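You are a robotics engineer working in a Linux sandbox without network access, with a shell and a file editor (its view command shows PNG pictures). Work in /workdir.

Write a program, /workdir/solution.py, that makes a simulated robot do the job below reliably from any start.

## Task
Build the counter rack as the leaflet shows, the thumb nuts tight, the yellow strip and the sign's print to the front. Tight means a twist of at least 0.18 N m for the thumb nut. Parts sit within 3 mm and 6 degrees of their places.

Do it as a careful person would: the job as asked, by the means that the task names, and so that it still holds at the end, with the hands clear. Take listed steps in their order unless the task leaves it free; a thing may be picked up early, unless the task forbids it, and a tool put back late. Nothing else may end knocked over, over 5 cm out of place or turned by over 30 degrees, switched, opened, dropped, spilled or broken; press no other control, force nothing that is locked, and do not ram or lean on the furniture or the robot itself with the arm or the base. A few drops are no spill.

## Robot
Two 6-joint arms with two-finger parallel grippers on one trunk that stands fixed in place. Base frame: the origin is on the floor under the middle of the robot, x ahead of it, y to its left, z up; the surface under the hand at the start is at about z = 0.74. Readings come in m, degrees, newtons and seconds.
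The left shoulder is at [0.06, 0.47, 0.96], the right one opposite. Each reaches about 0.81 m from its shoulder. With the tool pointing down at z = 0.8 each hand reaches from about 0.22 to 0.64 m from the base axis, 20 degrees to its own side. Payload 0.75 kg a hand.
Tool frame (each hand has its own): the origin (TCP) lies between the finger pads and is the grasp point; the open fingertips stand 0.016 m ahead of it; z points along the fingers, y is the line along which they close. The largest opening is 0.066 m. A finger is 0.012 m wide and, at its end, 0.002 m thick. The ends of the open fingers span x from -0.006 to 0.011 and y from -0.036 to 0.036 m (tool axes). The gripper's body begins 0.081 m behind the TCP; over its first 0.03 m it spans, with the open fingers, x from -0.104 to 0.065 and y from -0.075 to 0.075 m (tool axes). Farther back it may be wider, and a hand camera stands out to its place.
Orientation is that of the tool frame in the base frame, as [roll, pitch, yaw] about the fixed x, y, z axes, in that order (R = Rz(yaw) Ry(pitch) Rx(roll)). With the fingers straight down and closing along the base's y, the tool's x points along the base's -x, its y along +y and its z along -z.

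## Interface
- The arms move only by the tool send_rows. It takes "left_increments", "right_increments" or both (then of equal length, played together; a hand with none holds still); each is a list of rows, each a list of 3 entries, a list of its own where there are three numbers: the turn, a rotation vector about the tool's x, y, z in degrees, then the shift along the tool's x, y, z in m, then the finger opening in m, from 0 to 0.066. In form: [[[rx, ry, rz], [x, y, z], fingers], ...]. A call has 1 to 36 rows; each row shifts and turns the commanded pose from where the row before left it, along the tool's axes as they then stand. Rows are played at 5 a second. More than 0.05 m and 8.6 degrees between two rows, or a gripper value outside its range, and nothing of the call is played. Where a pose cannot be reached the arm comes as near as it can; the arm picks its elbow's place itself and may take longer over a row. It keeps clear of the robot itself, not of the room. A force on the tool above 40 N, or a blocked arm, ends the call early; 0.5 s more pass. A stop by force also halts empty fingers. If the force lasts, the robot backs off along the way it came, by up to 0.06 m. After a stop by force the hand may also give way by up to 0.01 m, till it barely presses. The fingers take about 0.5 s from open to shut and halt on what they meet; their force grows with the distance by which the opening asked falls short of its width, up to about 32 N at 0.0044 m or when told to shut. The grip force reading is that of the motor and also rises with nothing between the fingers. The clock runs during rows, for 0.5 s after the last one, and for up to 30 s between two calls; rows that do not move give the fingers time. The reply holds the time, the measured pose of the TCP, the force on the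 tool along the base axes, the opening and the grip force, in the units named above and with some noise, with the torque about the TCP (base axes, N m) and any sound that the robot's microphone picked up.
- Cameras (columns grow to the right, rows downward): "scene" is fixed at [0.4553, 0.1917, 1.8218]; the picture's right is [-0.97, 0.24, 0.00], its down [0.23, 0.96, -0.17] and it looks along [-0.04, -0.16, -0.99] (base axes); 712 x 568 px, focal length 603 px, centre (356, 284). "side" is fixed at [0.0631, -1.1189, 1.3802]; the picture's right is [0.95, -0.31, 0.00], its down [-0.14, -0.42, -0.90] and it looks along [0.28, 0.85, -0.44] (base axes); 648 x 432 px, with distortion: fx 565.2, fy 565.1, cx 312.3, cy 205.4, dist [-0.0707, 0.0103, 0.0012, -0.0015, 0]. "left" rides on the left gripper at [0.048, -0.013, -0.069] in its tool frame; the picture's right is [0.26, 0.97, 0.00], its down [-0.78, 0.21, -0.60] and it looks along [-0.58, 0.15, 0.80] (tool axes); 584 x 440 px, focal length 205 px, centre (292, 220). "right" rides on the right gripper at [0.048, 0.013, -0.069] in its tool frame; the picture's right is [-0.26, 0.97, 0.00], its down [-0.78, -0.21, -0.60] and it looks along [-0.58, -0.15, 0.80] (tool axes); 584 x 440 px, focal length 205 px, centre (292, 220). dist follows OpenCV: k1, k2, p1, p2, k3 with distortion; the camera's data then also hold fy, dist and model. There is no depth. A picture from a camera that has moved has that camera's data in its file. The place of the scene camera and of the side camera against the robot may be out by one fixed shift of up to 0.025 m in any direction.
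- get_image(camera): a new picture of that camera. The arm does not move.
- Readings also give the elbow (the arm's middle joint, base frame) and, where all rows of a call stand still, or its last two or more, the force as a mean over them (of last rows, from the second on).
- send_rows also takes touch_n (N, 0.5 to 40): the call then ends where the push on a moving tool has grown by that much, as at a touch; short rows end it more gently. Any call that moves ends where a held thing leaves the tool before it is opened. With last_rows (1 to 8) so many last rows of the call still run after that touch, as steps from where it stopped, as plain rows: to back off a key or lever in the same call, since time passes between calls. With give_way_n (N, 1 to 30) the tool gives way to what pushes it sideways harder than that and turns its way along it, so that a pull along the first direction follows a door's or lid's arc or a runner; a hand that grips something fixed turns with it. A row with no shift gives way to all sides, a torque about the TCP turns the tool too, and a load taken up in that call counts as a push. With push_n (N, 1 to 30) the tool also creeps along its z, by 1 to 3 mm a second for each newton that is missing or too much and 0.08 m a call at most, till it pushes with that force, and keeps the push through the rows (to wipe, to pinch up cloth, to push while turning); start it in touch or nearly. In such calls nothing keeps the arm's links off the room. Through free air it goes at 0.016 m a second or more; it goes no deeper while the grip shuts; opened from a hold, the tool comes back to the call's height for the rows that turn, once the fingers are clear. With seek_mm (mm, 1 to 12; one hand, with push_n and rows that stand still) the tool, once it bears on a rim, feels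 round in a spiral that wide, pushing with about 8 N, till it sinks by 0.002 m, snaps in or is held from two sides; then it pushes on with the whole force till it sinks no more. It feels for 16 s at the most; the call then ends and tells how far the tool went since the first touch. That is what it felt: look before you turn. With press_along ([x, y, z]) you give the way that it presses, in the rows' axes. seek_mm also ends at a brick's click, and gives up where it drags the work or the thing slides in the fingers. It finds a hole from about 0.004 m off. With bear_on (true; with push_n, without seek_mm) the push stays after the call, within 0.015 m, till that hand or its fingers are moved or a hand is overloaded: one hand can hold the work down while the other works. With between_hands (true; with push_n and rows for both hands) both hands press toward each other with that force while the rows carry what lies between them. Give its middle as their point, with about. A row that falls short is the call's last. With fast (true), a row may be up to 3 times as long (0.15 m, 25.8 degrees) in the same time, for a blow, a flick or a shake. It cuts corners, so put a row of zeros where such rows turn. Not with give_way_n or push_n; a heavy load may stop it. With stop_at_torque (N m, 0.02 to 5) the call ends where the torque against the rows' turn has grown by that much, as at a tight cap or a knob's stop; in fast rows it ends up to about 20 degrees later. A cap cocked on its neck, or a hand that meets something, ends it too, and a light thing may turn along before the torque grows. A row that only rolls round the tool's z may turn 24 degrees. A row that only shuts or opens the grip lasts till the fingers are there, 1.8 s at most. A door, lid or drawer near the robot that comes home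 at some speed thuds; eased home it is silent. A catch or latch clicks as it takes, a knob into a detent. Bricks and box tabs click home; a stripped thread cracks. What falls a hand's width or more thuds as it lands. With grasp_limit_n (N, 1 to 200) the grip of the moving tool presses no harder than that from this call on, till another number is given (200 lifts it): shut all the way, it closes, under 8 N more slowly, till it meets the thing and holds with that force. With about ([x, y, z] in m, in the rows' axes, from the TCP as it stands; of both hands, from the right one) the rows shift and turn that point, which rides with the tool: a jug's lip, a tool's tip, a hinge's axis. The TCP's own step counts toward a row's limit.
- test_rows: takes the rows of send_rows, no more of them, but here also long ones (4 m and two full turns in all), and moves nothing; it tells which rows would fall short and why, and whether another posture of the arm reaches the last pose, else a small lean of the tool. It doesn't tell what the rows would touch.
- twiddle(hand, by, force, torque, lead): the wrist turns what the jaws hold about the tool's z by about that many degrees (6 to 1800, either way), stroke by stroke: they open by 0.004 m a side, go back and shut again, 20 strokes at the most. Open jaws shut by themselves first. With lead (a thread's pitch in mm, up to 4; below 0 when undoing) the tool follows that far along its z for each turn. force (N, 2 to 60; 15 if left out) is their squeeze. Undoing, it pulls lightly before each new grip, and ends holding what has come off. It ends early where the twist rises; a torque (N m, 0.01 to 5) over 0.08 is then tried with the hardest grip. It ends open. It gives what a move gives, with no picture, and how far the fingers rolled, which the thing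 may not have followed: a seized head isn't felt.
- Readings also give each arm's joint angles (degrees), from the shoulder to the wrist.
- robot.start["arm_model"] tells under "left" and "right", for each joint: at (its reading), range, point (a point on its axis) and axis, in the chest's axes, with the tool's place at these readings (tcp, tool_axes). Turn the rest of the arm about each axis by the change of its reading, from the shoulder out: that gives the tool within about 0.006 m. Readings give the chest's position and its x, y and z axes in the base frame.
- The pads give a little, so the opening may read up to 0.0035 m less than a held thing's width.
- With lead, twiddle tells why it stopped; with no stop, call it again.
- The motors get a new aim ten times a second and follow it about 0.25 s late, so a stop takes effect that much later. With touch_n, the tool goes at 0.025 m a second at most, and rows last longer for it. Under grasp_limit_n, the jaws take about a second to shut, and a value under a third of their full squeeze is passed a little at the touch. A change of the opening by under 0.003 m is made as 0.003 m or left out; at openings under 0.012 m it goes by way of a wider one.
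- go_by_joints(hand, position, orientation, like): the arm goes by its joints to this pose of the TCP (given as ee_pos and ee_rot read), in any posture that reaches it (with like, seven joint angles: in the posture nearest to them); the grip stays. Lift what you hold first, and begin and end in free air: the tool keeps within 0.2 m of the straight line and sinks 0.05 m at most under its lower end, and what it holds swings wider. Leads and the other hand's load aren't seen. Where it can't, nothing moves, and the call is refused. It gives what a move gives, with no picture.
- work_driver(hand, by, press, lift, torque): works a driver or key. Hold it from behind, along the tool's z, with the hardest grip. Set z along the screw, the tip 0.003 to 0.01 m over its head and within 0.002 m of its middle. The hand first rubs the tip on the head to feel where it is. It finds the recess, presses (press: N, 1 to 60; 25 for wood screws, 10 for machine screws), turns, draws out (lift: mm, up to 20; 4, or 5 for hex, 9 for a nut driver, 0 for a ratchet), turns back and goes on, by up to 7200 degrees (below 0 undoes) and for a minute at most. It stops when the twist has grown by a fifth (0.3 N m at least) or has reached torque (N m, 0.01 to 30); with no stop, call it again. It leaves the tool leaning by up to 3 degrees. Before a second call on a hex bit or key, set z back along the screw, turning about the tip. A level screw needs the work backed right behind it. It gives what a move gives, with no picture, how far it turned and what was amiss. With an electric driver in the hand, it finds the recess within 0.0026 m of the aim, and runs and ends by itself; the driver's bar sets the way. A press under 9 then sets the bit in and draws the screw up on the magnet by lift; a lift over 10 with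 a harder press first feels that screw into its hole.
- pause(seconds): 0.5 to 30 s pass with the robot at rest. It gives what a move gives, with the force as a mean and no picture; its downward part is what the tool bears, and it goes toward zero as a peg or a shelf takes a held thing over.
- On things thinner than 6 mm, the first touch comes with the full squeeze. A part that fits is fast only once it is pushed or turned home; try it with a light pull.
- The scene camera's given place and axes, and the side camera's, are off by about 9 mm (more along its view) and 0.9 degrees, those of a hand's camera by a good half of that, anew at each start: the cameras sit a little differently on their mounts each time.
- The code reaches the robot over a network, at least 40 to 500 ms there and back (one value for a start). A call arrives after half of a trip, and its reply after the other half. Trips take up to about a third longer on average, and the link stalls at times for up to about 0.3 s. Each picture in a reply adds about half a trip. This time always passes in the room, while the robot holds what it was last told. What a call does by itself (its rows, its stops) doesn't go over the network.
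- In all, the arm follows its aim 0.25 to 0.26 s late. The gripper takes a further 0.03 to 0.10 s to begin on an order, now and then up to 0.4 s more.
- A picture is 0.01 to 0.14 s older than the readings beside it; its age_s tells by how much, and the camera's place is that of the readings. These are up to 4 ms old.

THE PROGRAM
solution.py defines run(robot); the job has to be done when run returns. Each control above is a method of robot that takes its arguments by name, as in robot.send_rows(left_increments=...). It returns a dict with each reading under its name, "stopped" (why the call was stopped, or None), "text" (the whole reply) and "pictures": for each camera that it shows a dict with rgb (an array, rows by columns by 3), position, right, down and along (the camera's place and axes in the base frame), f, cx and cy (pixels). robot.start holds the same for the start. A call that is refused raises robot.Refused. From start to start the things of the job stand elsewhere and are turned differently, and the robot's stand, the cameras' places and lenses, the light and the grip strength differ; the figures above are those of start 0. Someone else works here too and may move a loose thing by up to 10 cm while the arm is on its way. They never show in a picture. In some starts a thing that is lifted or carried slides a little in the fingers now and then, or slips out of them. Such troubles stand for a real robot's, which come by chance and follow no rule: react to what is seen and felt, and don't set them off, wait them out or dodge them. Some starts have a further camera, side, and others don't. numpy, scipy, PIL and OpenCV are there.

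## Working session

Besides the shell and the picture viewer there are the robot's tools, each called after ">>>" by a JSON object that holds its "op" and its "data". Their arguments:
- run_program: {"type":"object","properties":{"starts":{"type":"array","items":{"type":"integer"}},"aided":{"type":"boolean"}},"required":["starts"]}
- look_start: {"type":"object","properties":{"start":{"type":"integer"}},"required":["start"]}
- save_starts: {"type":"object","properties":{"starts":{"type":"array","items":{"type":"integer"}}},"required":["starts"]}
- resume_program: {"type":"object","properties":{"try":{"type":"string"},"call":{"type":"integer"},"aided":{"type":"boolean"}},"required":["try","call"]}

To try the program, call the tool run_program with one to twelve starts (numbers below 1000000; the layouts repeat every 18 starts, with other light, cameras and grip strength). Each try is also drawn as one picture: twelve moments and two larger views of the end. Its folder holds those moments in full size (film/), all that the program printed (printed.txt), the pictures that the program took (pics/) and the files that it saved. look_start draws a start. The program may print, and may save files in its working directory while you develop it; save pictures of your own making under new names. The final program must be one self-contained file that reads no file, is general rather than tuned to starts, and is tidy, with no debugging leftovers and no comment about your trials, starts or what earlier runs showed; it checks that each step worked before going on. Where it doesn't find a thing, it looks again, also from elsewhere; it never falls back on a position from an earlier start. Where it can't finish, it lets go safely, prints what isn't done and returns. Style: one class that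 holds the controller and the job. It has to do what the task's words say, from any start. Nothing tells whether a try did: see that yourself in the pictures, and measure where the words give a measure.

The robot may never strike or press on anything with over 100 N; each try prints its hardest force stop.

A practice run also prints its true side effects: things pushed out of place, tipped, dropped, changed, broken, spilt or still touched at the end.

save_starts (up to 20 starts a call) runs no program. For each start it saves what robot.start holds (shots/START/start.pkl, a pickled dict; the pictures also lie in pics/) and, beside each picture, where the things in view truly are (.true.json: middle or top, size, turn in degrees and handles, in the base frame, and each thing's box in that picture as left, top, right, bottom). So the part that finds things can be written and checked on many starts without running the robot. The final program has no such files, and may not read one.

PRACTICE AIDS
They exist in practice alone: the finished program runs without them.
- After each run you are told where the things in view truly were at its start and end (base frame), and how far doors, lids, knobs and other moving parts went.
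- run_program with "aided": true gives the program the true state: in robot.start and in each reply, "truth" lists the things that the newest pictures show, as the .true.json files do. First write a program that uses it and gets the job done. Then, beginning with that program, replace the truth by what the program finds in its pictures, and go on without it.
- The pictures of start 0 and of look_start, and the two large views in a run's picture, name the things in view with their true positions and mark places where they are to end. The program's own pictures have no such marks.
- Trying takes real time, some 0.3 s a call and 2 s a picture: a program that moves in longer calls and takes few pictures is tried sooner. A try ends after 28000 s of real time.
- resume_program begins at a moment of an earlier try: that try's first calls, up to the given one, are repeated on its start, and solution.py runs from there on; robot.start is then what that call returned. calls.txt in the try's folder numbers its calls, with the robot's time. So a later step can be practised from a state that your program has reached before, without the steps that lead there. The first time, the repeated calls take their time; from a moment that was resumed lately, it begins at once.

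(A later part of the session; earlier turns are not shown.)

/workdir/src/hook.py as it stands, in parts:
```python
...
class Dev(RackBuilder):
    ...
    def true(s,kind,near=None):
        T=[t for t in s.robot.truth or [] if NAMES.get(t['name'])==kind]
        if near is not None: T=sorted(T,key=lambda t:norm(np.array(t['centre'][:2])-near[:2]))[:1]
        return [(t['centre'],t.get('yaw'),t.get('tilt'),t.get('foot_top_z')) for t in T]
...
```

```bash
cd /workdir/src; for f in x3.py x5.py x6.py x7.py x8.py lib.py fake.py ../tmp/fk/t.py ../tmp/t3.py ../tools_m.py; do echo "#### $f"; cat $f; done; ls ../runs ../shots | tr '\n' ' '
```

```text
#### x3.py
def put(s,h,part,target,local,entry,eye=None,depth=.012):
    a=s.arms[h]; s.tag=part.kind
    tool,seat,grip=s.choose_grip(h,part,target.place@local,entry+.012); local=inverse(target.place)@seat
    s.log('grip',part.kind,'lean',np.arccos(-tool[2,2]).round(2)/DEG,(backward(h,tool)/DEG).round(),(backward(h,seat@grip)/DEG).round())
    s.pick(h,part,tool,grip); s.state(h,'lifted'); s.check_hold(h,[s.look(h)])
    at=lambda z:target.place@local@shift(z=z)@inverse(a.hold)
    s.travel(h,s.raised(h,at(entry+.012),at(entry+.025)[2,3])); s.settle(h,s.planned(h),across=2*MM)
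    for attempt in range(3):
        v=s.look(h); s.sight(target,v,3,1); views=[v]
        if eye and attempt==0: eye()
        s.check_hold(h,views)
        s.move(h,at(entry+.004)); s.settle(h,at(entry+.004),a.hold[:3,3]); s.look(h)
        if eye: s.look(OTHER[h])
        s.move(h,at(entry-depth),0.04,rest=2); s.state(h,'down')
        rel=tw(inverse(target.place@local)@s.tool(h)@a.hold); s.log('rel',rel,'entry',entry*1e3)
        if rel[2]<entry*1e3-4: break
        s.move(h,at(entry+.02))
    else: raise RuntimeError('not in')
    s.move(h,at(-.003),.03,rest=2)
    for F in (0,6,12,20,28) if part.kind!='pan' else (0,):
        if F: s.press(h,-F*UP,apply(inverse(s.tool(h)),apply(s.tool(h),PINCH)))
        s.state(h,'press %d'%F); s.log('   rel',tw(inverse(target.place@local)@s.tool(h)@a.hold),s.true(part.kind,(target.place@local)[:3,3]))
    s.relax(h); s.log('   relaxed',tw(inverse(target.place@local)@s.tool(h)@a.hold))
    if part.kind!='pan':
        s.press(h,6*UP); s.state(h,'pull'); s.log('   pulled',tw(inverse(target.place@local)@s.tool(h)@a.hold)); s.press(h,-15*UP)
    s.let_go(h,.05); s.look(h); s.log('   true',s.true(part.kind,(target.place@local)[:3,3]),s.true('base')); part.place=target.place@local
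def experiment(s):
    base=begin(s)
    def eye():
        p=apply(base.place,(0,-.068,.05)); s.travel('right',s.vantage('right',p,.2,[heading(SHOULDER['right']-p)],30*DEG),OPEN); s.look('right')
    put(s,'left',s.of('guard')[0],base,shift(0,-.068,PLATE),PEG_TOP-PLATE,eye); s.park('left'); s.checkpoint('guard')
    posts=sorted(s.of('post'),key=lambda p:-p.place[1,3])
    for post,(x,y) in zip(posts,SOCKETS): put(s,'right',post,base,shift(x,y,PLATE),SOCKET_TOP-PLATE)
    s.park('right'); s.picture('scene'); s.checkpoint('posts')
#### x5.py
def experiment(s):
    s.restore('/workdir/runs/009_start4/ck_posts.pkl'); base=s.of('base')[0]
    for p in s.of('post')+s.of('guard'): p.place=shift(z=.002)@p.place
    h='left'; a=s.arms[h]; part=s.of('pan')[0]; s.tag='pan'
    KINDS['hand']=(None,HAND_SOLIDS); entry=.014
    local=shift(z=SEAT+POST_SHOULDER)
    tool,seat,grip=s.choose_grip(h,part,base.place@local,entry+.012)
    ghost=make_part('hand',shift(z=.02)@seat@grip); s.parts.append(ghost)
    s.travel('right',s.vantage('right',apply(base.place,[(.125,.08,.06),(.125,-.08,.06),(.125,.08,.19),(.125,-.08,.19),(-.1,.08,.18),(.06,0,.19)]),.2,0,32),OPEN); s.parts.remove(ghost)
    v=s.look('right'); own=base.place.copy(); s.sight(base,v,4,1); ch=base.place@inverse(own); studs=[]
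    for p in s.of('post'):
        p.place=ch@p.place; f=locate([v],p.outline,p.place,spread(p.place,p.place,(1,1,.2),(.3,.3,0)),s.screens('right',p)); p.place=f.place
        studs.append(apply(inverse(base.place)@p.place,(0,0,POST_TOP))); s.log('stud',studs[-1]*1e3)
    target=joined(base,s.of('post')); target.watched=base.place
    s.pick(h,part,tool,grip); s.state(h,'lifted'); s.log('true',s.true('pan'))
    f=s.check_hold(h,s.look(h),1.5)
    at=lambda z:target.place@local@shift(z=z)@inverse(a.hold)
    play=lambda w:w*spread(s.tool(h)@a.hold,s.tool(h)@pose(PINCH),*STYLES['pan'].play)
    rel=lambda:tw(inverse(target.place@local)@s.tool(h)@a.hold)
    s.travel(h,s.raised(h,at(entry+.015),at(entry+.02)[2,3])); f=s.check_hold(h,s.look(h),.5); s.watch(h,target,combined(f.doubt,spread(f.place,f.place,4,1))); s.log('rel',rel(),s.true('pan'))
    for attempt in range(3):
        for k in range(4):
            s.move(h,at(entry+.005)); s.settle(h,at(entry+.005),a.hold[:3,3],angle=.4*DEG); s.watch(h,target,play(.3)); r=rel(); s.log('hover rel',r,s.true('pan'))
            if norm(r[:2])+abs(r[5])*1.8<1.2: break
        s.move(h,shift(z=-.005-entry-.001)@s.planned(h),0.03,rest=2); s.state(h,'down'); s.watch(h,target,play(1)); r=rel(); s.log('rel',r,s.true('pan'))
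        if r[2]<3 and norm(r[3:5])<2: break
        s.move(h,shift(z=.03)@s.planned(h)); s.watch(h,target,play(1))
    else: raise RuntimeError('not in')
    s.let_go(h,.04); part.place=target.watched@local
    s.sight(part,s.look('right'),2,1); s.log(tw(inverse(target.watched)@part.place),s.true('pan'),s.true('post'))
    s.park('left'); s.park('right'); s.checkpoint('pan')
#### x6.py
def experiment(s):
    s.restore('/workdir/runs/013_start4/ck_pan.pkl'); base=s.of('base')[0]; pan=s.of('pan')[0]
    h='right'; a=s.arms[h]; s.tag='nut'; KINDS['hand']=(None,HAND_SOLIDS)
    part=max(s.of('nut'),key=lambda p:p.place[1,3]); post=min(s.of('post'),key=lambda p:p.place[0,3]+p.place[1,3])
    s.log(part.place[:3,3],post.place[:3,3])
    STYLES['nut'].grips=STYLES['nut'].grips[:1]
    tool,seat,grip=s.choose_grip(h,part,post.place@shift(z=POST_TOP),.012); local=inverse(post.place)@seat
    s.log((backward(h,tool)/DEG).round(),(backward(h,seat@grip)/DEG).round())
    ghost=make_part('hand',seat@grip); s.parts.append(ghost)
    eye=s.vantage('left',apply(seat,[(0,0,-.005),(0,0,.005)]),.14,0,56); s.parts.pop(); s.log('eye',eye[:3,3],eye[:3,2]); s.travel('left',eye,OPEN)
    s.pick(h,part,tool,grip); s.state(h,'lifted'); s.check_hold(h,s.look(h),1.5); s.log('hold',tw(a.hold))
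    at=lambda z:post.place@local@shift(z=z)@inverse(a.hold)
    N=lambda:s.log('true nut',s.true('nut',post.place[:3,3]),'post',s.true('post',post.place[:3,3]))
    s.travel(h,s.raised(h,at(.02),at(.025)[2,3])); s.settle(h,s.planned(h),across=2*MM)
    v=s.look(h); old=pan.place; s.sight(pan,v,3,1); post.place=pan.place@inverse(old)@post.place; s.check_hold(h,v); s.look('left'); N()
    for k in range(3):
        s.move(h,at(.004)); s.settle(h,at(.004),a.hold[:3,3]); s.look(h); s.look('left'); N()
        n=np.array(s.true('nut',post.place[:3,3])[0][0]); p=np.array(s.true('post',post.place[:3,3])[0][0]); d=(p-n)*[1,1,0]
        if norm(d)<.0011: break
        post.place=pose(d)@post.place
    s.checkpoint('over')
    for z in (0,-.003,-.006):
        s.move(h,shift(z=-.004 if z==0 else -.003)@s.planned(h),.02,rest=3); s.state(h,'z %g'%z); s.look('left'); N()
    s.checkpoint('on')
    for k in range(3):
        r=s.reading=s.robot.twiddle(hand=h,by=720,lead=1.0,torque=.22,force=15); s.log(r['text'][:700].replace('\n',' | ')); s.lose_aim(h); s.state(h,'tw'); s.look('left'); s.look(h); N()
#### x7.py
def roll(s,h,legs,**kw):
    a=s.arms[h]; rows=[]
    for ang,step,grip in legs:
        n=max(1,int(np.ceil(abs(ang)/step))); rows+=[[[0,0,round(ang/n,2)],[0,0,0],grip]]*n
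        d=n*round(ang/n,2)*DEG; a.command=a.command@turn(2,d); a.aim[5]+=d; a.goal=a.goal+np.eye(6)[5]*d; a.grip=grip
    r=s.reading=s.robot.send_rows(**{h+'_increments':rows},**kw)
    if r['stopped']: s.lose_aim(h)
    return r
def experiment(s):
    s.restore('/workdir/runs/018_start4/ck_snug.pkl'); pan=s.of('pan')[0]
    h='right'; a=s.arms[h]; post=min(s.of('post'),key=lambda p:p.place[0,3]+p.place[1,3])
    def N(note): s.picture('left'); r=s.reading; s.log(note,'q6',round(s.read_joints(h)[5]/DEG,1),'lag',round((a.aim[5]-s.read_joints(h)[5])/DEG,2),'z',s.tool(h)[2,3].round(4),'Fz',r[h+'_wrist_force'][2],'Tz',r[h+'_wrist_torque'][2],'op',r[h+'_opening'],[(t[1],t[3][0]) for t in s.true('nut',post.place[:3,3])],s.true('post',post.place[:3,3])[0][1:3])
    s.move(h,shift(z=.004)@s.planned(h)); s.move(h,shift(z=-.002)@s.planned(h)); N('start')
    for k in range(9):
        roll(s,h,[(0,1,0),(0,1,0)],grasp_limit_n=200); free=a.aim.copy()
        s.press(h,-(4 if k<2 else 7)*UP,np.zeros(3),2); N('pressed')
        r=roll(s,h,[(300,12,0)],stop_at_torque=.1); N('turned')
        if r['stopped']: break
        free[5]=a.aim[5]; s.play({h:[free]})
        roll(s,h,[(0,1,.04),(-300,24,.04)])
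    s.checkpoint('snug')
    for k in range(8): roll(s,h,[(3,1,0),(0,1,0),(0,1,0)]); N('inch')
#### x8.py
def roll(s,h,legs,**kw):
    a=s.arms[h]; rows=[]
    for ang,step,grip in legs:
        n=max(1,int(np.ceil(abs(ang)/step))); rows+=[[[0,0,round(ang/n,2)],[0,0,0],grip]]*n
        d=n*round(ang/n,2)*DEG; a.command=a.command@turn(2,d); a.aim[5]+=d; a.goal=a.goal+np.eye(6)[5]*d; a.grip=grip
    r=s.reading=s.robot.send_rows(**{h+'_increments':rows},**kw)
    if r['stopped']: s.lose_aim(h)
    return r
def experiment(s):
    s.restore('/workdir/runs/019_start4/ck_snug.pkl'); pan=s.of('pan')[0]
    h='right'; a=s.arms[h]; post=min(s.of('post'),key=lambda p:p.place[0,3]+p.place[1,3])
    def N(note): s.picture('left'); r=s.reading; s.log(note,'q6',round(s.read_joints(h)[5]/DEG,1),'lag',round((a.aim[5]-s.read_joints(h)[5])/DEG,2),'z',s.tool(h)[2,3].round(4),'Fz',r[h+'_wrist_force'][2],'Tz',r[h+'_wrist_torque'][2],'op',r[h+'_opening'],[(t[1],t[3][0]) for t in s.true('nut',post.place[:3,3])],s.true('post',post.place[:3,3])[0][1:3])
    s.lose_aim(h); s.picture('scene')
    P=lambda:s.log('   pan',s.true('pan'),[t[:3] for t in s.true('post')])
    roll(s,h,[(0,1,.04),(0,1,.04),(0,1,.04)]); s.picture('scene'); P(); N('released')
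    roll(s,h,[(0,1,0),(0,1,0)]); s.picture('scene'); P()
    for k in range(14):
        r=roll(s,h,[(6,3,0),(0,1,0),(0,1,0)]); N('inch'); 
    s.picture('scene'); P()
    roll(s,h,[(0,1,.04),(0,1,.04),(0,1,.04)]); s.picture('scene'); P()
#### lib.py
import glob,pickle,json,time,sys
for _f in sorted(glob.glob('/workdir/src/p[0-4]*_*.py')): exec(open(_f).read())
np.set_printoptions(precision=4, suppress=True, linewidth=170)
def read_pose(r,h): return pose(r[h+'_ee_pos'],Rotation.from_euler('xyz',r[h+'_ee_rot'],degrees=True).as_matrix())
def tw(M): t=to_twist(M); return np.r_[t[:3]*1e3,t[3:]/DEG].round(2)
def draw(view,items,sc=2,box=None,gamma=1,solids=()):
    im=(255*(view.rgb[...,::-1]/255.)**gamma).astype(np.uint8)
    im=cv2.resize(im,None,fx=sc,fy=sc,interpolation=cv2.INTER_CUBIC)
    for k,(outline,place) in enumerate(items):
        s,px,n=edges_in(view,outline,place,solids); ok=in_sight(view,px)
        col=[(0,255,0),(255,0,255),(0,255,255),(255,255,0)][k%4]
        for u in px[ok]: cv2.circle(im,tuple((((u+.5)*sc-.5)*16).round().astype(int)),14,col,-1,cv2.LINE_AA,4)
    if box is not None: im=im[max(0,int(box[1]*sc)):int(box[3]*sc),max(0,int(box[0]*sc)):int(box[2]*sc)]
    return im
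def sheet(ims,cols,out='/workdir/tmp/a.png'):
    h=max(i.shape[0] for i in ims); w=max(i.shape[1] for i in ims)
    ims=[cv2.copyMakeBorder(i,0,h-i.shape[0],0,w-i.shape[1],0) for i in ims]
    while len(ims)%cols: ims.append(np.zeros_like(ims[0]))
    cv2.imwrite(out,np.vstack([np.hstack(ims[i:i+cols]) for i in range(0,len(ims),cols)]))
def shape_fit(obs,make,par,free,widths=(4,3,3,2,2,1.5,1.5,1.5),prior=0.004):
    """obs: list of dict(view,key,extra); poses: shared by key -> (place,basis). make(par,extra)->outline"""
    obs,poses=obs; par=dict(par); keys=list(poses); st={k:np.zeros(poses[k][1].shape[1]) for k in keys}
    off={};n=len(free)
    for k in keys: off[k]=n; n+=len(st[k])
    p0=dict(par)
    for w in widths:
        H=np.eye(n); g=np.zeros(n); H[:len(free),:len(free)]/=prior**2; g[:len(free)]=[(p0[f]-par[f])/prior**2 for f in free]
        for k in keys: g[off[k]:off[k]+len(st[k])]=-st[k]
        stats=[]
        for o in obs:
            v=o['view']; place,B=poses[o['key']]; cur=place@from_twist(B@st[o['key']]); eye=apply(inverse(cur),v.camera[:3,3])
            S,vis=make(par,o.get('extra'),eye)
            s,px,nn=edges_in(v,lambda e:S,cur); ok=in_sight(v,px)&vis
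            if not ok.any(): stats.append((0,0)); continue
            d,stg=find_edges(v,px[ok],nn[ok],s[ok,9:],w); J=[]
            f=lambda M,S_:((project(v,apply(M,S_[ok,:3]))-px[ok])*nn[ok]).sum(1)
            for fr in free:
                p2=dict(par); p2[fr]+=1e-6; J.append(f(cur,make(p2,o.get('extra'),eye)[0])/1e-6)
            for c in B.T: J.append(f(cur@from_twist(c*1e-4),S)/1e-4)
            J=np.array(J).T; ns=max(.35,w/4); W=np.clip(stg/.06,0,1)**2/(ns*(1+(d/ns)**2))**2
            ix=np.r_[np.arange(len(free)),off[o['key']]+np.arange(B.shape[1])].astype(int)
            H[np.ix_(ix,ix)]+=J.T@(J*W[:,None]); g[ix]+=J.T@(W*d); stats.append((int(ok.sum()),int(((abs(d)<.8)&(stg>.025)).sum())))
        x=np.linalg.solve(H,g)
        for i,fr in enumerate(free): par[fr]+=x[i]
        for k in keys: st[k]+=x[off[k]:off[k]+len(st[k])]
    sd=np.sqrt(np.diag(np.linalg.inv(H)))
    print(' '.join('%s=%.2f(%.2f)'%(f,par[f]*1e3,sd[i]*1e3) for i,f in enumerate(free)))
    return par,{k:poses[k][0]@from_twist(poses[k][1]@st[k]) for k in keys},stats
def trace(run,hand,a,b):
    C=pickle.load(open(f'/workdir/runs/{run}/calls.pkl','rb')); cmd=None; out=[]
    for n,name,kw,r in C:
        if name=='go_by_joints' and kw['hand']==hand: cmd=pose(kw['position'],Rotation.from_euler('xyz',kw['orientation'],degrees=True).as_matrix())
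        if name=='send_rows' and hand+'_increments' in kw and cmd is not None:
            for w,t,g in kw[hand+'_increments']: cmd=cmd@from_twist(np.r_[t,np.array(w)*DEG])
        if name!='get_image' and a<=n<=b: out.append((n,backward(hand,cmd)/DEG,backward(hand,read_pose(r,hand))/DEG,r))
    return out
def load_views(run,mask=True):
    V=pickle.load(open(f'/workdir/runs/{run}/views.pkl','rb'))
    files=sorted(f for f in glob.glob(f'/workdir/runs/{run}/pics/*.png') if ('_left' in f or '_right' in f) and '/000_' not in f)
    files=files[len(files)-len(V):] if len(files)>=len(V) else files
    out=[]
    for d,f in zip(V,files):
        assert d['hand'] in f,(d['hand'],f)
        rgb=cv2.imread(f)[...,::-1]
        v=make_view(dict(rgb=rgb,f=d['focal'],cx=d['centre'][0]+.5,cy=d['centre'][1]+.5),d['camera'])
        v.__dict__.update({k:d[k] for k in d if k not in('camera','focal','centre')}); v.file=f
        if mask: mask_fingers(v,v.tool,v.opening)
        out.append(v)
    return out
#### fake.py
# crude offline stand-in for the robot: perfect motion, canned pictures (syntax checks only)
import numpy as np,pickle,json
from scipy.spatial.transform import Rotation as R
class Fake:
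    Refused=ValueError
    def __init__(s,n=16):
        s.start=pickle.load(open(f'/workdir/shots/{n}/start.pkl','rb')); s.start['truth']=json.load(open(f'/workdir/shots/{n}/pics/000_scene.true.json'))['things']
        s.r={k:v for k,v in s.start.items() if k not in('pictures','arm_model')}; s.r['stopped']=None
    def send_rows(s,**kw):
        for h in('left','right'):
            p=np.array(s.r[h+'_ee_pos']); Q=R.from_euler('xyz',s.r[h+'_ee_rot'],degrees=True)
            for a,b,g in kw.get(h+'_increments',[]):
                assert np.linalg.norm(a)<8.6 and np.linalg.norm(b)<.05
                p=p+Q.apply(b); Q=Q*R.from_rotvec(a,degrees=True); s.r[h+'_opening']=g
            s.r[h+'_ee_pos']=list(p); s.r[h+'_ee_rot']=list(Q.as_euler('xyz',degrees=True))
        return dict(s.r)
    def go_by_joints(s,hand,position,orientation): s.r[hand+'_ee_pos']=position; s.r[hand+'_ee_rot']=orientation; return dict(s.r)
    def get_image(s,camera):
        p=dict(s.start['pictures'][camera]); home=getattr(s,'home',s.start)
        if camera in('left','right'):
            f=lambda r:(np.array(r[camera+'_ee_pos']),R.from_euler('xyz',r[camera+'_ee_rot'],degrees=True))
            (a,A),(b,B)=f(home),f(s.r); D=B*A.inv()
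            p['position']=b+D.apply(np.array(p['position'])-a)
            for k in('right','down','along'): p[k]=D.apply(np.array(p[k]))
        return dict(pictures={camera:p},truth=s.start['truth'])
    def pause(s,seconds): return dict(s.r)
    def twiddle(s,**kw): return dict(s.r,text='')
    def resume(s,run):
        C=pickle.load(open(f'/workdir/runs/{run}/calls.pkl','rb')); r=[c[3] for c in C if c[1]=='send_rows'][-1]
        s.r.update({k:v for k,v in r.items() if k.startswith(('left_','right_'))}); s.home=dict(s.start); s.start=dict(s.start,**s.r)
#### ../tmp/fk/t.py
import sys; sys.path[:0]=['/workdir','/workdir/src']
import solution as S,fake
L=S._locate
def loc(v,o,p,b,so=()): f=S.fit(v,o,p,b,so,widths=(2,)); f.place=p; f.share=1; f.count=100; return f
S._locate=loc
F=fake.Fake(int(sys.argv[1]))
if len(sys.argv)>2: F.resume(sys.argv[2])
S.run(F)
#### ../tmp/t3.py
import sys,os; sys.path.insert(0,'/workdir/src')
from lib import *
def scene(f):
    j=json.load(open(f[:-4]+'.json')); j['rgb']=cv2.imread(f)[...,::-1]; return make_view(j,camera_pose(j))
fs=[sorted(glob.glob(d+'/pics/*scene.png'))[1] for d in sorted(glob.glob('/workdir/runs/00[679]_*'))]+['/workdir/shots/%d/pics/000_scene.png'%n for n in (5,11,5004,8,13)]
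if __name__=='__main__':
  ims=[]
  for f in fs:
    v=scene(f); t=time.time(); p=make_plan(v,TABLE+.012)
    blue=p.table&p.seen&(p.tone@BLUE>.2)&~((p.tone@BLUE<.42)&(p.tone@BRIGHT>.05)); dark=p.table&p.seen&(p.tone@BLUE<.2)&(p.tone@BRIGHT<-.2)
    im=np.zeros((*PLAN_SHAPE,3),np.uint8); im[p.table]=40; im[p.wood&p.table]=(40,90,120); im[blue]=(200,100,0); im[dark]=(0,30,70); im[p.table&(p.tone@RED>.25)]=(0,0,255)
    L=leaflet_place(p); taken=moved(L,[box((0,.15,0),(.21,.15,.1))]); R=[]
    for con,st,h in ((BLUE,.5,(.125,.08)),(BLUE,.5,(.125,.08)),(-BRIGHT,.25,(.115,.085)),(-BRIGHT,.25,(.1,.05))):
        r=best_rectangle(p,con,st,h,taken); R.append((r,h)); taken+=moved(r[1],[box((0,0,0),(*h,.1))])
    im=cv2.normalize(np.exp(p.tone[...,::-1]).clip(0,1.5),None,0,255,cv2.NORM_MINMAX).astype(np.uint8)
    c=lambda q:tuple(((q[:2]-PLAN_CORNER)/CELL)[::-1].round().astype(int).tolist())
    for (sc,M),h in R: cv2.polylines(im,[np.array([c(apply(M,(a*h[0],b*h[1],0))) for a,b in((1,1),(1,-1),(-1,-1),(-1,1))])],True,(0,255,0))
    L=leaflet_place(p); cv2.line(im,c(apply(L,(.21,0,0))),c(apply(L,(-.21,0,0))),(255,255,255)); e=table_edge(p); cv2.line(im,c(np.array([e,-.5])),c(np.array([e,.5])),(255,0,255))
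    print(f.split('/')[3],[round(float(r[0][0]),2) for r in R],round(e,3),L[:2,3],round(time.time()-t,2)); ims.append(im)
  sheet(ims,4)
#### ../tools_m.py
import cv2, numpy as np, sys
# montage: out cols scale files...
out=sys.argv[1]; cols=int(sys.argv[2]); sc=float(sys.argv[3]); ims=[]
for f in sys.argv[4:]:
    box=None
    if '@' in f: f,b=f.split('@'); box=[int(x) for x in b.split(',')]
    im=cv2.imread(f)
    if box: im=im[box[1]:box[3],box[0]:box[2]]
    im=cv2.resize(im,None,fx=sc,fy=sc,interpolation=cv2.INTER_CUBIC if sc>1 else cv2.INTER_AREA)
    cv2.putText(im,f.split('/')[-1][:-4],(4,14),0,0.5,(0,255,255),1)
    ims.append(im)
h=max(i.shape[0] for i in ims); w=max(i.shape[1] for i in ims)
ims=[cv2.copyMakeBorder(i,0,h-i.shape[0],0,w-i.shape[1],0) for i in ims]
while len(ims)%cols: ims.append(np.zeros_like(ims[0]))
cv2.imwrite(out,np.vstack([np.hstack(ims[i:i+cols]) for i in range(0,len(ims),cols)]))
../runs: 002_start2 004_start0 005_start0 005_start18 006_start1 006_start14 006_start4 006_start7 007_start0 007_start10 007_start16 007_start2 008_start10 008_start16 009_start4 009_start6 010_start4 011_start4 012_start4 013_start4 014_start4 015_start4 016_start4 017_start4 018_start4 019_start4 020_start4 021_start2  ../shots: 0 1 10 1000 1001 1002 1003 11 12 13 14 15 16 17 18 19 2 20 21 22 23 24 25 26 3 36 37 38 4 5 5004 6 7 77777 8 9 
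```

View /workdir/start0/pics/000_scene.png

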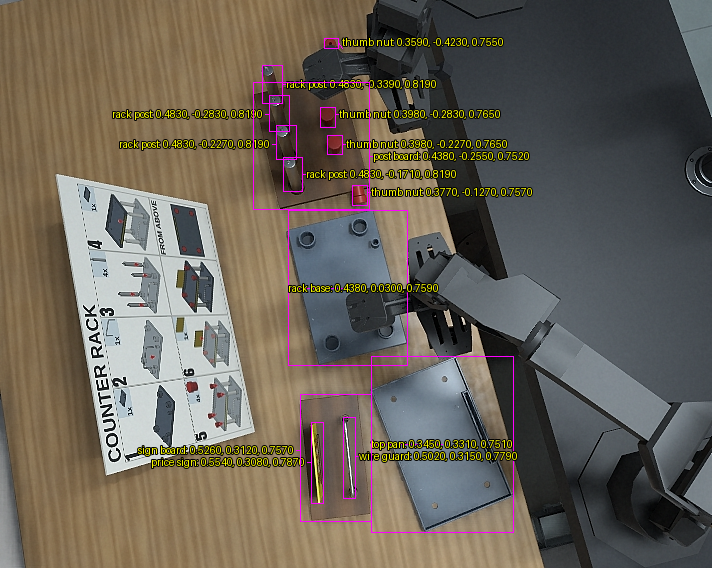

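View /workdir/start0/pics/000_side.png

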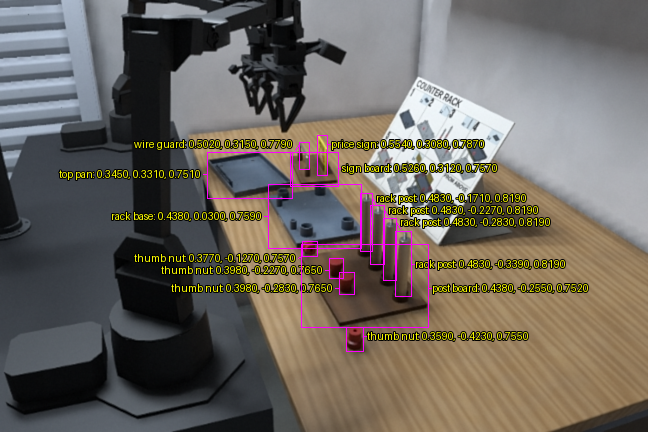

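```bash
cd /workdir; cat > tmp/lay.py <<'E'
import json,glob
for n in range(18):
    T={}
    for f in glob.glob(f'shots/{n}/pics/*.true.json'):
        for t in json.load(open(f))['things']: T[(t['name'],tuple(t['centre']))]=t
    s=''
    for nm in ('rack base','top pan','post board','sign board','price sign'):
        s+=' | '+nm.split()[-1][:4]+' '+' '.join('%.3f,%.3f,%d'%(*t['centre'][:2],t.get('yaw',0)) for k,t in T.items() if k[0]==nm)
    print(n,s); print('      nuts',' '.join('%.3f,%.3f,%.3f,t%s'%(*t['centre'],t.get('tilt')) for k,t in T.items() if k[0]=='thumb nut'))
print({k[0] for k in T})
E
python3 tmp/lay.py; python3 -c "
import json
for t in json.load(open('/workdir/shots/0/pics/000_scene.true.json'))['things']: print(t)" | cut -c1-260 | awk '!s[$2 $3]++'
python3 tools_m.py tmp/a.png 1 3.2 shots/0/pics/000_scene.png@40,160,270,490; python3 -c "
import cv2;i=cv2.imread('/workdir/tmp/a.png');cv2.imwrite('/workdir/tmp/a.png',cv2.rotate(i,cv2.ROTATE_90_CLOCKWISE))"
```

```text
0  | base 0.438,0.030,-90 | pan 0.345,0.331,97 | boar 0.438,-0.255,-90 | boar 0.526,0.312,-97 | sign 0.554,0.308,-97
      nuts 0.377,-0.127,0.757,t106 0.398,-0.227,0.765,t0 0.398,-0.283,0.765,t0 0.359,-0.423,0.755,t180
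1  | base 0.488,0.030,-90 | pan 0.409,0.320,-104 | boar 0.488,-0.255,-90 | boar 0.583,0.310,-90 | sign 0.611,0.310,-90
      nuts 0.468,-0.172,0.765,t0 0.464,-0.222,0.765,t0 0.448,-0.283,0.765,t0 0.448,-0.339,0.765,t0
2  | base 0.468,0.025,90 | pan 0.458,0.314,-104 | boar  | boar  | sign 0.672,0.356,-94
      nuts 0.515,-0.172,0.765,t0 0.497,-0.231,0.765,t0 0.504,-0.280,0.765,t0 0.503,-0.358,0.765,t0
3  | base 0.488,0.030,-90 | pan 0.400,0.320,94 | boar 0.478,-0.253,-92 | boar 0.592,0.353,-97 | sign 0.619,0.350,-97
      nuts 0.423,-0.150,0.765,t0 0.439,-0.223,0.765,t0 0.437,-0.279,0.765,t0 0.435,-0.335,0.765,t0
4  | base 0.355,0.110,-88 | pan 0.331,0.383,-93 | boar 0.388,-0.205,-90 | boar 0.513,0.430,-100 | sign 0.540,0.425,-100
      nuts 0.357,-0.111,0.765,t0 0.365,-0.184,0.765,t0 0.348,-0.233,0.765,t0 0.348,-0.289,0.765,t0
5  | base 0.419,0.039,-113 | pan 0.402,0.333,-85 | boar  | boar 0.578,0.310,-93 | sign 0.606,0.308,-93
      nuts 0.463,-0.157,0.765,t0 0.456,-0.222,0.765,t0 0.448,-0.283,0.765,t0 0.460,-0.366,0.765,t0
6  | base 0.404,0.093,-91 | pan 0.359,0.409,-79 | boar 0.432,-0.208,-87 | boar  | sign 0.575,0.414,-87
      nuts 0.388,-0.126,0.765,t0 0.391,-0.182,0.765,t0 0.394,-0.238,0.765,t0 0.417,-0.310,0.765,t0
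7  | base 0.488,0.080,-90 | pan 0.391,0.353,-89 | boar 0.479,-0.205,-87 | boar  | sign 0.638,0.416,-75
      nuts 0.435,-0.123,0.765,t0 0.438,-0.179,0.765,t0 0.457,-0.237,0.765,t0 0.444,-0.291,0.765,t0
8  | base 0.479,0.029,100 | pan 0.459,0.332,77 | boar 0.538,-0.255,-90 | boar  | sign 0.661,0.310,-90
      nuts 0.498,-0.171,0.765,t0 0.498,-0.227,0.765,t0 0.498,-0.283,0.765,t0 0.498,-0.339,0.765,t0
9  | base 0.438,0.130,-90 | pan 0.366,0.434,-90 | boar 0.429,-0.155,-94 | boar 0.547,0.457,-77 | sign 0.574,0.463,-77
      nuts 0.395,-0.068,0.765,t0 0.391,-0.124,0.765,t0 0.388,-0.180,0.765,t0 0.372,-0.262,0.765,t0
10  | base 0.538,0.080,-90 | pan 0.454,0.426,-85 | boar  | boar  | sign 0.658,0.384,-91
      nuts 0.509,-0.125,0.765,t0 0.498,-0.177,0.765,t0 0.498,-0.233,0.765,t0 0.498,-0.289,0.765,t0
11  | base 0.427,0.042,-81 | pan 0.430,0.382,-90 | boar 0.488,-0.255,-90 | boar 0.594,0.361,-86 | sign 0.622,0.363,-86
      nuts 0.465,-0.094,0.755,t180 0.456,-0.203,0.765,t0 0.446,-0.271,0.765,t0 0.450,-0.352,0.765,t0
12  | base 0.488,0.030,-90 | pan 0.423,0.391,-86 | boar 0.488,-0.255,-90 | boar  | sign 0.611,0.310,-90
      nuts 0.406,-0.144,0.765,t0 0.447,-0.202,0.765,t0 0.463,-0.274,0.765,t0 0.456,-0.362,0.765,t0
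13  | base 0.538,0.080,-90 | pan 0.472,0.362,-90 | boar  | boar 0.637,0.374,-91 | sign 0.665,0.373,-91
      nuts 0.502,-0.101,0.765,t0 0.487,-0.154,0.765,t0 0.498,-0.233,0.765,t0 0.498,-0.316,0.765,t0
14  | base 0.488,0.130,-90 | pan 0.421,0.465,-87 | boar  | boar 0.579,0.406,-93 | sign 0.607,0.404,-93
      nuts 0.450,-0.048,0.765,t0 0.448,-0.127,0.765,t0 0.448,-0.183,0.765,t0 0.448,-0.239,0.765,t0
15  | base 0.459,0.051,-90 | pan 0.400,0.390,-98 | boar 0.488,-0.255,-90 | boar 0.574,0.312,-91 | sign 0.602,0.311,-91
      nuts 0.448,-0.171,0.765,t0 0.448,-0.227,0.765,t0 0.462,-0.292,0.765,t0 0.448,-0.339,0.765,t0
16  | base 0.488,0.030,-90 | pan 0.401,0.394,-91 | boar 0.488,-0.255,-90 | boar 0.580,0.310,-90 | sign 0.608,0.310,-90
      nuts 0.448,-0.171,0.765,t0 0.459,-0.217,0.765,t0 0.457,-0.284,0.765,t0 0.448,-0.339,0.765,t0
17  | base 0.488,0.030,-90 | pan 0.416,0.344,-88 | boar 0.478,-0.262,-91 | boar  | sign 0.631,0.361,-111
      nuts 0.427,-0.185,0.765,t0 0.438,-0.234,0.765,t0 0.437,-0.290,0.765,t0 0.437,-0.346,0.765,t0
{'thumb nut', 'wire guard', 'post board', 'rack post', 'top pan', 'price sign', 'rack base'}
{'name': 'rack base', 'centre': [0.438, 0.03, 0.759], 'size': [0.25, 0.16, 0.038], 'yaw': -90.0, 'tilt': 0, 'foot_top_z': [0.74, 0.778], 'box': [288, 210, 407, 365]}
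{'name': 'top pan', 'centre': [0.345, 0.331, 0.751], 'size': [0.25, 0.16, 0.022], 'yaw': 97.0, 'tilt': 0, 'foot_top_z': [0.74, 0.762], 'box': [371, 356, 513, 532]}
{'name': 'rack post', 'centre': [0.483, -0.171, 0.819], 'size': [0.02, 0.02, 0.138], 'yaw': -90.0, 'tilt': 0, 'foot_top_z': [0.75, 0.888], 'box': [283, 157, 302, 191]}
{'name': 'wire guard', 'centre': [0.502, 0.315, 0.779], 'size': [0.126, 0.006, 0.058], 'yaw': -97.0, 'tilt': 0, 'foot_top_z': [0.75, 0.808], 'box': [343, 417, 355, 498]}
{'name': 'price sign', 'centre': [0.554, 0.308, 0.787], 'size': [0.12, 0.003, 0.075], 'yaw': -97.0, 'tilt': 0, 'foot_top_z': [0.75, 0.825], 'box': [311, 422, 323, 503]}
{'name': 'thumb nut', 'centre': [0.377, -0.127, 0.757], 'size': [0.028, 0.028, 0.031], 'yaw': -148.0, 'tilt': 106, 'foot_top_z': [0.735, 0.779], 'box': [352, 185, 367, 205]}
{'name': 'post board', 'centre': [0.438, -0.255, 0.752], 'size': [0.23, 0.17, 0.024], 'yaw': -90.0, 'tilt': 0, 'foot_top_z': [0.74, 0.764], 'box': [253, 82, 369, 209]}
{'name': 'sign board', 'centre': [0.526, 0.312, 0.757], 'size': [0.2, 0.1, 0.034], 'yaw': -97.0, 'tilt': 0, 'foot_top_z': [0.74, 0.774], 'box': [300, 394, 371, 521]}
```

View /workdir/tmp/a.png

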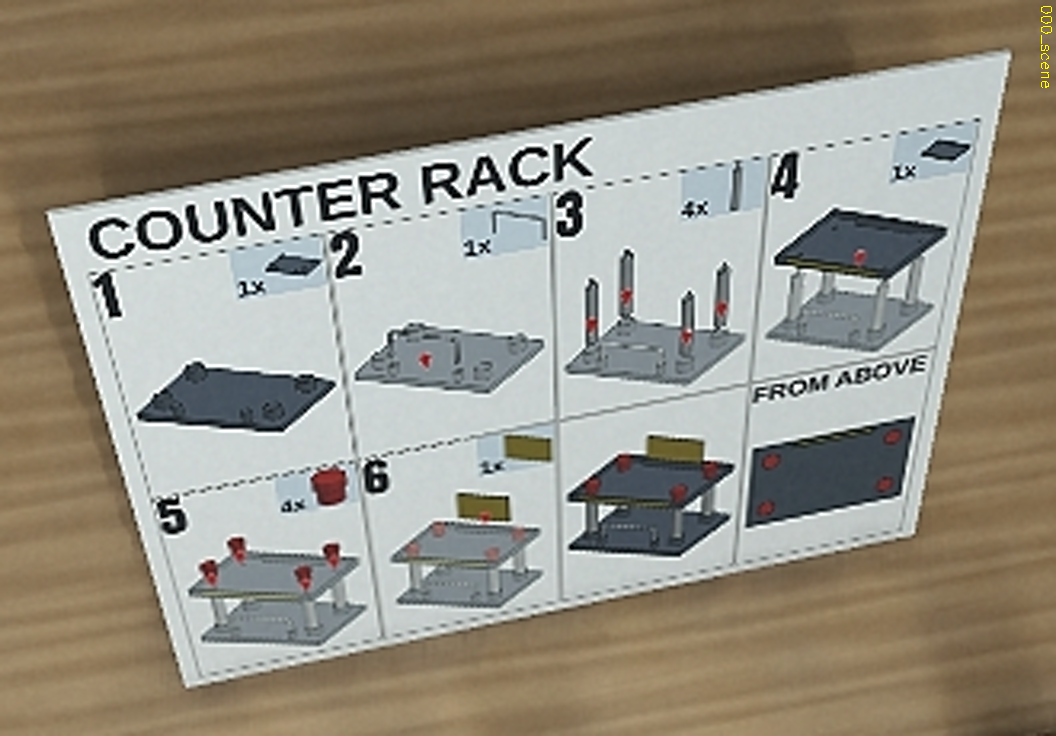

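```bash
cd /workdir; cut -c1-230 runs/021_start2/log.txt | tail -20; cut -c1-200 runs/020_start4/log.txt | tail -22; grep -v "^\[.*settle" runs/009_start4/log.txt | cut -c1-200 | head -40
```

```text
[3]    pan [([0.354, 0.11, 0.892], -89.0, 0, [0.881, 0.903])] [([0.398, 0.207, 0.825], 29.0, 0), ([0.302, 0.204, 0.825], 86.0, 0), ([0.405, 0.018, 0.825], -98.0, 0), ([0.308, 0.015, 0.825], -152.0, 0)
[4] released q6 -79.0 lag -1.65 z 0.9117 Fz -0.9 Tz 0.03 op 0.0405 [(24.0, 0.884)] (-152.0, 0)
[6]    pan [([0.354, 0.11, 0.892], -89.0, 0, [0.881, 0.903])] [([0.398, 0.207, 0.825], 29.0, 0), ([0.302, 0.204, 0.825], 86.0, 0), ([0.405, 0.018, 0.825], -98.0, 0), ([0.308, 0.015, 0.825], -152.0, 0)
[8] inch q6 -74.6 lag -0.06 z 0.9117 Fz 0.3 Tz 0.4 op 0.0262 [(21.0, 0.884)] (-155.0, 0)
[10] inch q6 -68.8 lag 0.11 z 0.9117 Fz 1.0 Tz 0.46 op 0.0265 [(17.0, 0.884)] (-155.0, 0)
[12] inch q6 -63.3 lag 0.65 z 0.9117 Fz 0.2 Tz 0.53 op 0.0265 [(13.0, 0.884)] (-155.0, 0)
[14] inch q6 -57.5 lag 0.79 z 0.9117 Fz 2.6 Tz 0.56 op 0.0262 [(12.0, 0.884)] (-155.0, 0)
[16] inch q6 -50.9 lag 0.18 z 0.9118 Fz 4.8 Tz 0.45 op 0.0262 [(11.0, 0.884)] (-155.0, 0)
[18] inch q6 -45.5 lag 0.82 z 0.9116 Fz 7.0 Tz 0.51 op 0.0262 [(11.0, 0.884)] (-155.0, 0)
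[20] inch q6 -38.9 lag 0.17 z 0.912 Fz 5.0 Tz 0.44 op 0.0255 [(10.0, 0.884)] (-155.0, 0)
[22] inch q6 -32.9 lag 0.21 z 0.9121 Fz 10.0 Tz 0.46 op 0.0248 [(10.0, 0.884)] (-154.0, 0)
[24] inch q6 -27.3 lag 0.6 z 0.9122 Fz 4.9 Tz 0.55 op 0.0242 [(10.0, 0.884)] (-154.0, 0)
[26] inch q6 -21.0 lag 0.33 z 0.9124 Fz 3.6 Tz 0.57 op 0.0232 [(9.0, 0.885)] (-155.0, 0)
[28] inch q6 -14.4 lag -0.29 z 0.9129 Fz 7.2 Tz 0.36 op 0.0221 [(9.0, 0.885)] (-155.0, 0)
[30] inch q6 -8.5 lag -0.16 z 0.9131 Fz 3.1 Tz 0.42 op 0.0212 [(9.0, 0.885)] (-155.0, 0)
[32] inch q6 -2.2 lag -0.5 z 0.9135 Fz 7.1 Tz 0.26 op 0.0191 [(11.0, 0.885)] (-153.0, 1)
[34] inch q6 4.0 lag -0.66 z 0.9135 Fz 6.3 Tz 0.29 op 0.0175 [(11.0, 0.885)] (-153.0, 1)
[35]    pan [([0.358, 0.116, 0.893], -90.0, 1, [0.881, 0.905])] [([0.402, 0.213, 0.825], 29.0, 1), ([0.306, 0.21, 0.825], 82.0, 1), ([0.405, 0.021, 0.825], -98.0, 0), ([0.31, 0.021, 0.827], -153.0, 1)
[37]    pan [([0.356, 0.115, 0.892], -89.0, 0, [0.881, 0.903])] [([0.401, 0.212, 0.825], 29.0, 0), ([0.305, 0.21, 0.825], 82.0, 0), ([0.404, 0.021, 0.825], -98.0, 1), ([0.309, 0.02, 0.825], -152.0, 0)
[23] CHECKPOINT cal
[23] grip guard lean 0.0 [ -5.  28. 100.   0.  52.  95.] [-59.  27. 100.   0.  52.  30.]
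[25] sight guard True 49 0.53 [ 0.8 -1.8 -0.2 -0.   0.1 -0.9]
[30] lifted left tcp [0.4867 0.4301 0.8548] F [-0.3, 0.4, -7.5] T [-0.02, -0.27, 0.03] open 0.0037 26.8 lag [-0.  -2.4 -0.9 -0.1  0.3  0.2]
[31] hold guard 40 0.62 [ 4.4 -1.7 -0.1 -2.4 -0.1 -0.9]
[34] sight base True 115 0.86 [ 1.2  0.9 -0.3  0.2  0.1  0.1]
[36] hold guard 13 0.2 [ 0.5  0.1 -0.4  0.3  0.2  0.5]
[42] down left tcp [0.2804 0.1052 0.828 ] F [-0.91, -0.41, 3.51] T [0.01, 0.17, 0.05] open 0.0035 27.4 lag [ 0.2 -0.2  0.   0.2  0.1  0.1]
[42] rel [ 2.2 -1.6 11.9  0.1 -0.2 -0.2] entry 23.0
[43] press 0 left tcp [0.2818 0.1051 0.8188] F [0.25, -1.93, 12.38] T [0.24, 0.2, 0.08] open 0.0035 26.6 lag [ 0.1  0.3  0.2  0.1 -0.5 -0.1]
[43]    rel [ 2.5 -0.1  2.7  0.3 -0.3 -0.3] [([0.287, 0.109, 0.785], -89.0, 1, [0.756, 0.814])]
[44] press 6 left tcp [0.2818 0.1051 0.8186] F [3.24, -5.3, 18.09] T [0.04, -0.11, 0.01] open 0.0035 27.7 lag [-0.   1.1  0.5 -0.4  0.5  0. ]
[44]    rel [ 2.6 -0.1  2.5  0.3 -0.4 -0.3] [([0.287, 0.109, 0.785], -89.0, 1, [0.756, 0.814])]
[45] press 12 left tcp [0.2795 0.105  0.8179] F [2.3, -4.99, 28.22] T [-0.17, -0.19, -0.16] open 0.0035 26.5 lag [ 0.1  2.4  1.1 -0.1  0.3 -0. ]
[45]    rel [ 2.6 -2.9  1.7 -0.2 -0.4 -0.1] [([0.286, 0.109, 0.785], -88.0, 4, [0.756, 0.814])]
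[46] press 20 left tcp [0.2755 0.1192 0.7899] F [12.12, -11.97, 12.74] T [0.24, 0.11, -0.17] open 0.0 20.3 lag [-0.6  0.9  1.1 -0.6  0.7 -0.4]
[46]    rel [-15.4  -9.  -26.2  -2.3   3.    0.2] [([0.284, 0.109, 0.785], -88.0, 8, [0.756, 0.814])]
[47] STOP send_rows stopped in row 4 (left hand): the held thing left the tool; the commanded pose is now the measured one
[47] EXTRA send_rows {'stopped in row 4 (left hand)': 'the held thing left the tool; the commanded pose is now the measured one'}
[47] press 28 left tcp [0.2736 0.1274 0.7771] F [3.3, -3.4, -0.3] T [0.29, 0.29, 0.01] open 0.0 20.5 lag [-0.  -1.5 -0.3  0.  -0.   0. ]
[47]    rel [-25.3 -11.8 -38.9  -3.5   4.5   0.1] [([0.283, 0.109, 0.785], -88.0, 7, [0.756, 0.814])]
[48]    relaxed [-25.2 -11.2 -38.9  -3.4   4.4   0.1]
[49] pull left tcp [0.2784 0.1219 0.7865] F [-0.36, 1.06, -3.08] T [-0.27, -0.09, 0.03] open 0.0 20.4 lag [-0.  -3.1 -0.5  0.1 -0.1  0.1]
[49]    pulled [-18.5  -6.2 -29.5  -2.5   3.4   0.1]
[54]    true [([0.284, 0.108, 0.785], -88.0, 6, [0.756, 0.814])] [([0.353, 0.111, 0.759], -88.0, 0, [0.74, 0.778])]
[56] CHECKPOINT guard
[56] grip post lean 55.00394833255903 [ 60.  60.  49. -46. 101. 123.] [64. 64. 41. -6. 20.  7.]
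[58] sight post True 52 0.83 [ 2.   6.  -0.1  0.1  0.  -0. ]
[63] lifted right tcp [ 0.4237 -0.1172  0.8749] F [1.4, 1.2, -7.5] T [0.29, 0.0, 0.15] open 0.0191 27.1 lag [ 0.1 -2.2 -1.4 -0.5  0.7 -0.3]
[64] hold post 54 0.75 [-0.1 -0.7  0.1 -0.3 -0.7  0.4]
[66] sight base False 0 0.0 [0. 0. 0. 0. 0. 0.]
[66] hold post 57 0.78 [-0.7  0.3 -0.   0.   0.4 -0. ]
[71] down right tcp [0.3915 0.1992 0.8581] F [2.05, 6.26, 3.48] T [-0.14, 0.0, -0.04] open 0.0191 26.6 lag [ 0.1  0.2 -0.1 -0.7 -0.2  0.8]
[71] rel [ 0.4 -1.6 12.9 -0.   0.1  0.3] entry 24.0
[72] press 0 right tcp [0.3916 0.1991 0.8475] F [-5.79, -15.93, 7.36] T [-0.21, 0.21, -0.03] open 0.0191 26.8 lag [ 0.1  0.7 -0.4 -0.3 -0.4  0.2]
[72]    rel [ 0.3 -1.7  2.3 -0.1  0.2  0.1] [([0.398, 0.206, 0.825], 32.0, 1, [0.756, 0.894])]
[73] press 6 right tcp [0.3907 0.1973 0.8469] F [8.52, 21.66, 15.5] T [0.22, -0.01, -0.04] open 0.0191 26.8 lag [ 0.   2.8  0.5  0.9  1.9 -0.9]
[73]    rel [ 2.8 -2.   1.7 -0.4 -0.1 -0.2] [([0.397, 0.204, 0.825], 32.0, 3, [0.756, 0.895])]
[74] press 12 right tcp [0.3894 0.1945 0.8426] F [6.73, 16.65, 27.35] T [0.53, -0.3, 0.01] open 0.0191 27.1 lag [ 0.2  4.9  2.2 -0.8  2.4  1. ]
[74]    rel [ 7.9 -2.8 -2.7 -1.  -1.4 -0.3] [([0.396, 0.203, 0.825], 32.0, 5, [0.755, 0.895])]cut: runs/021_start2/log.txt: No such file or directory
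```

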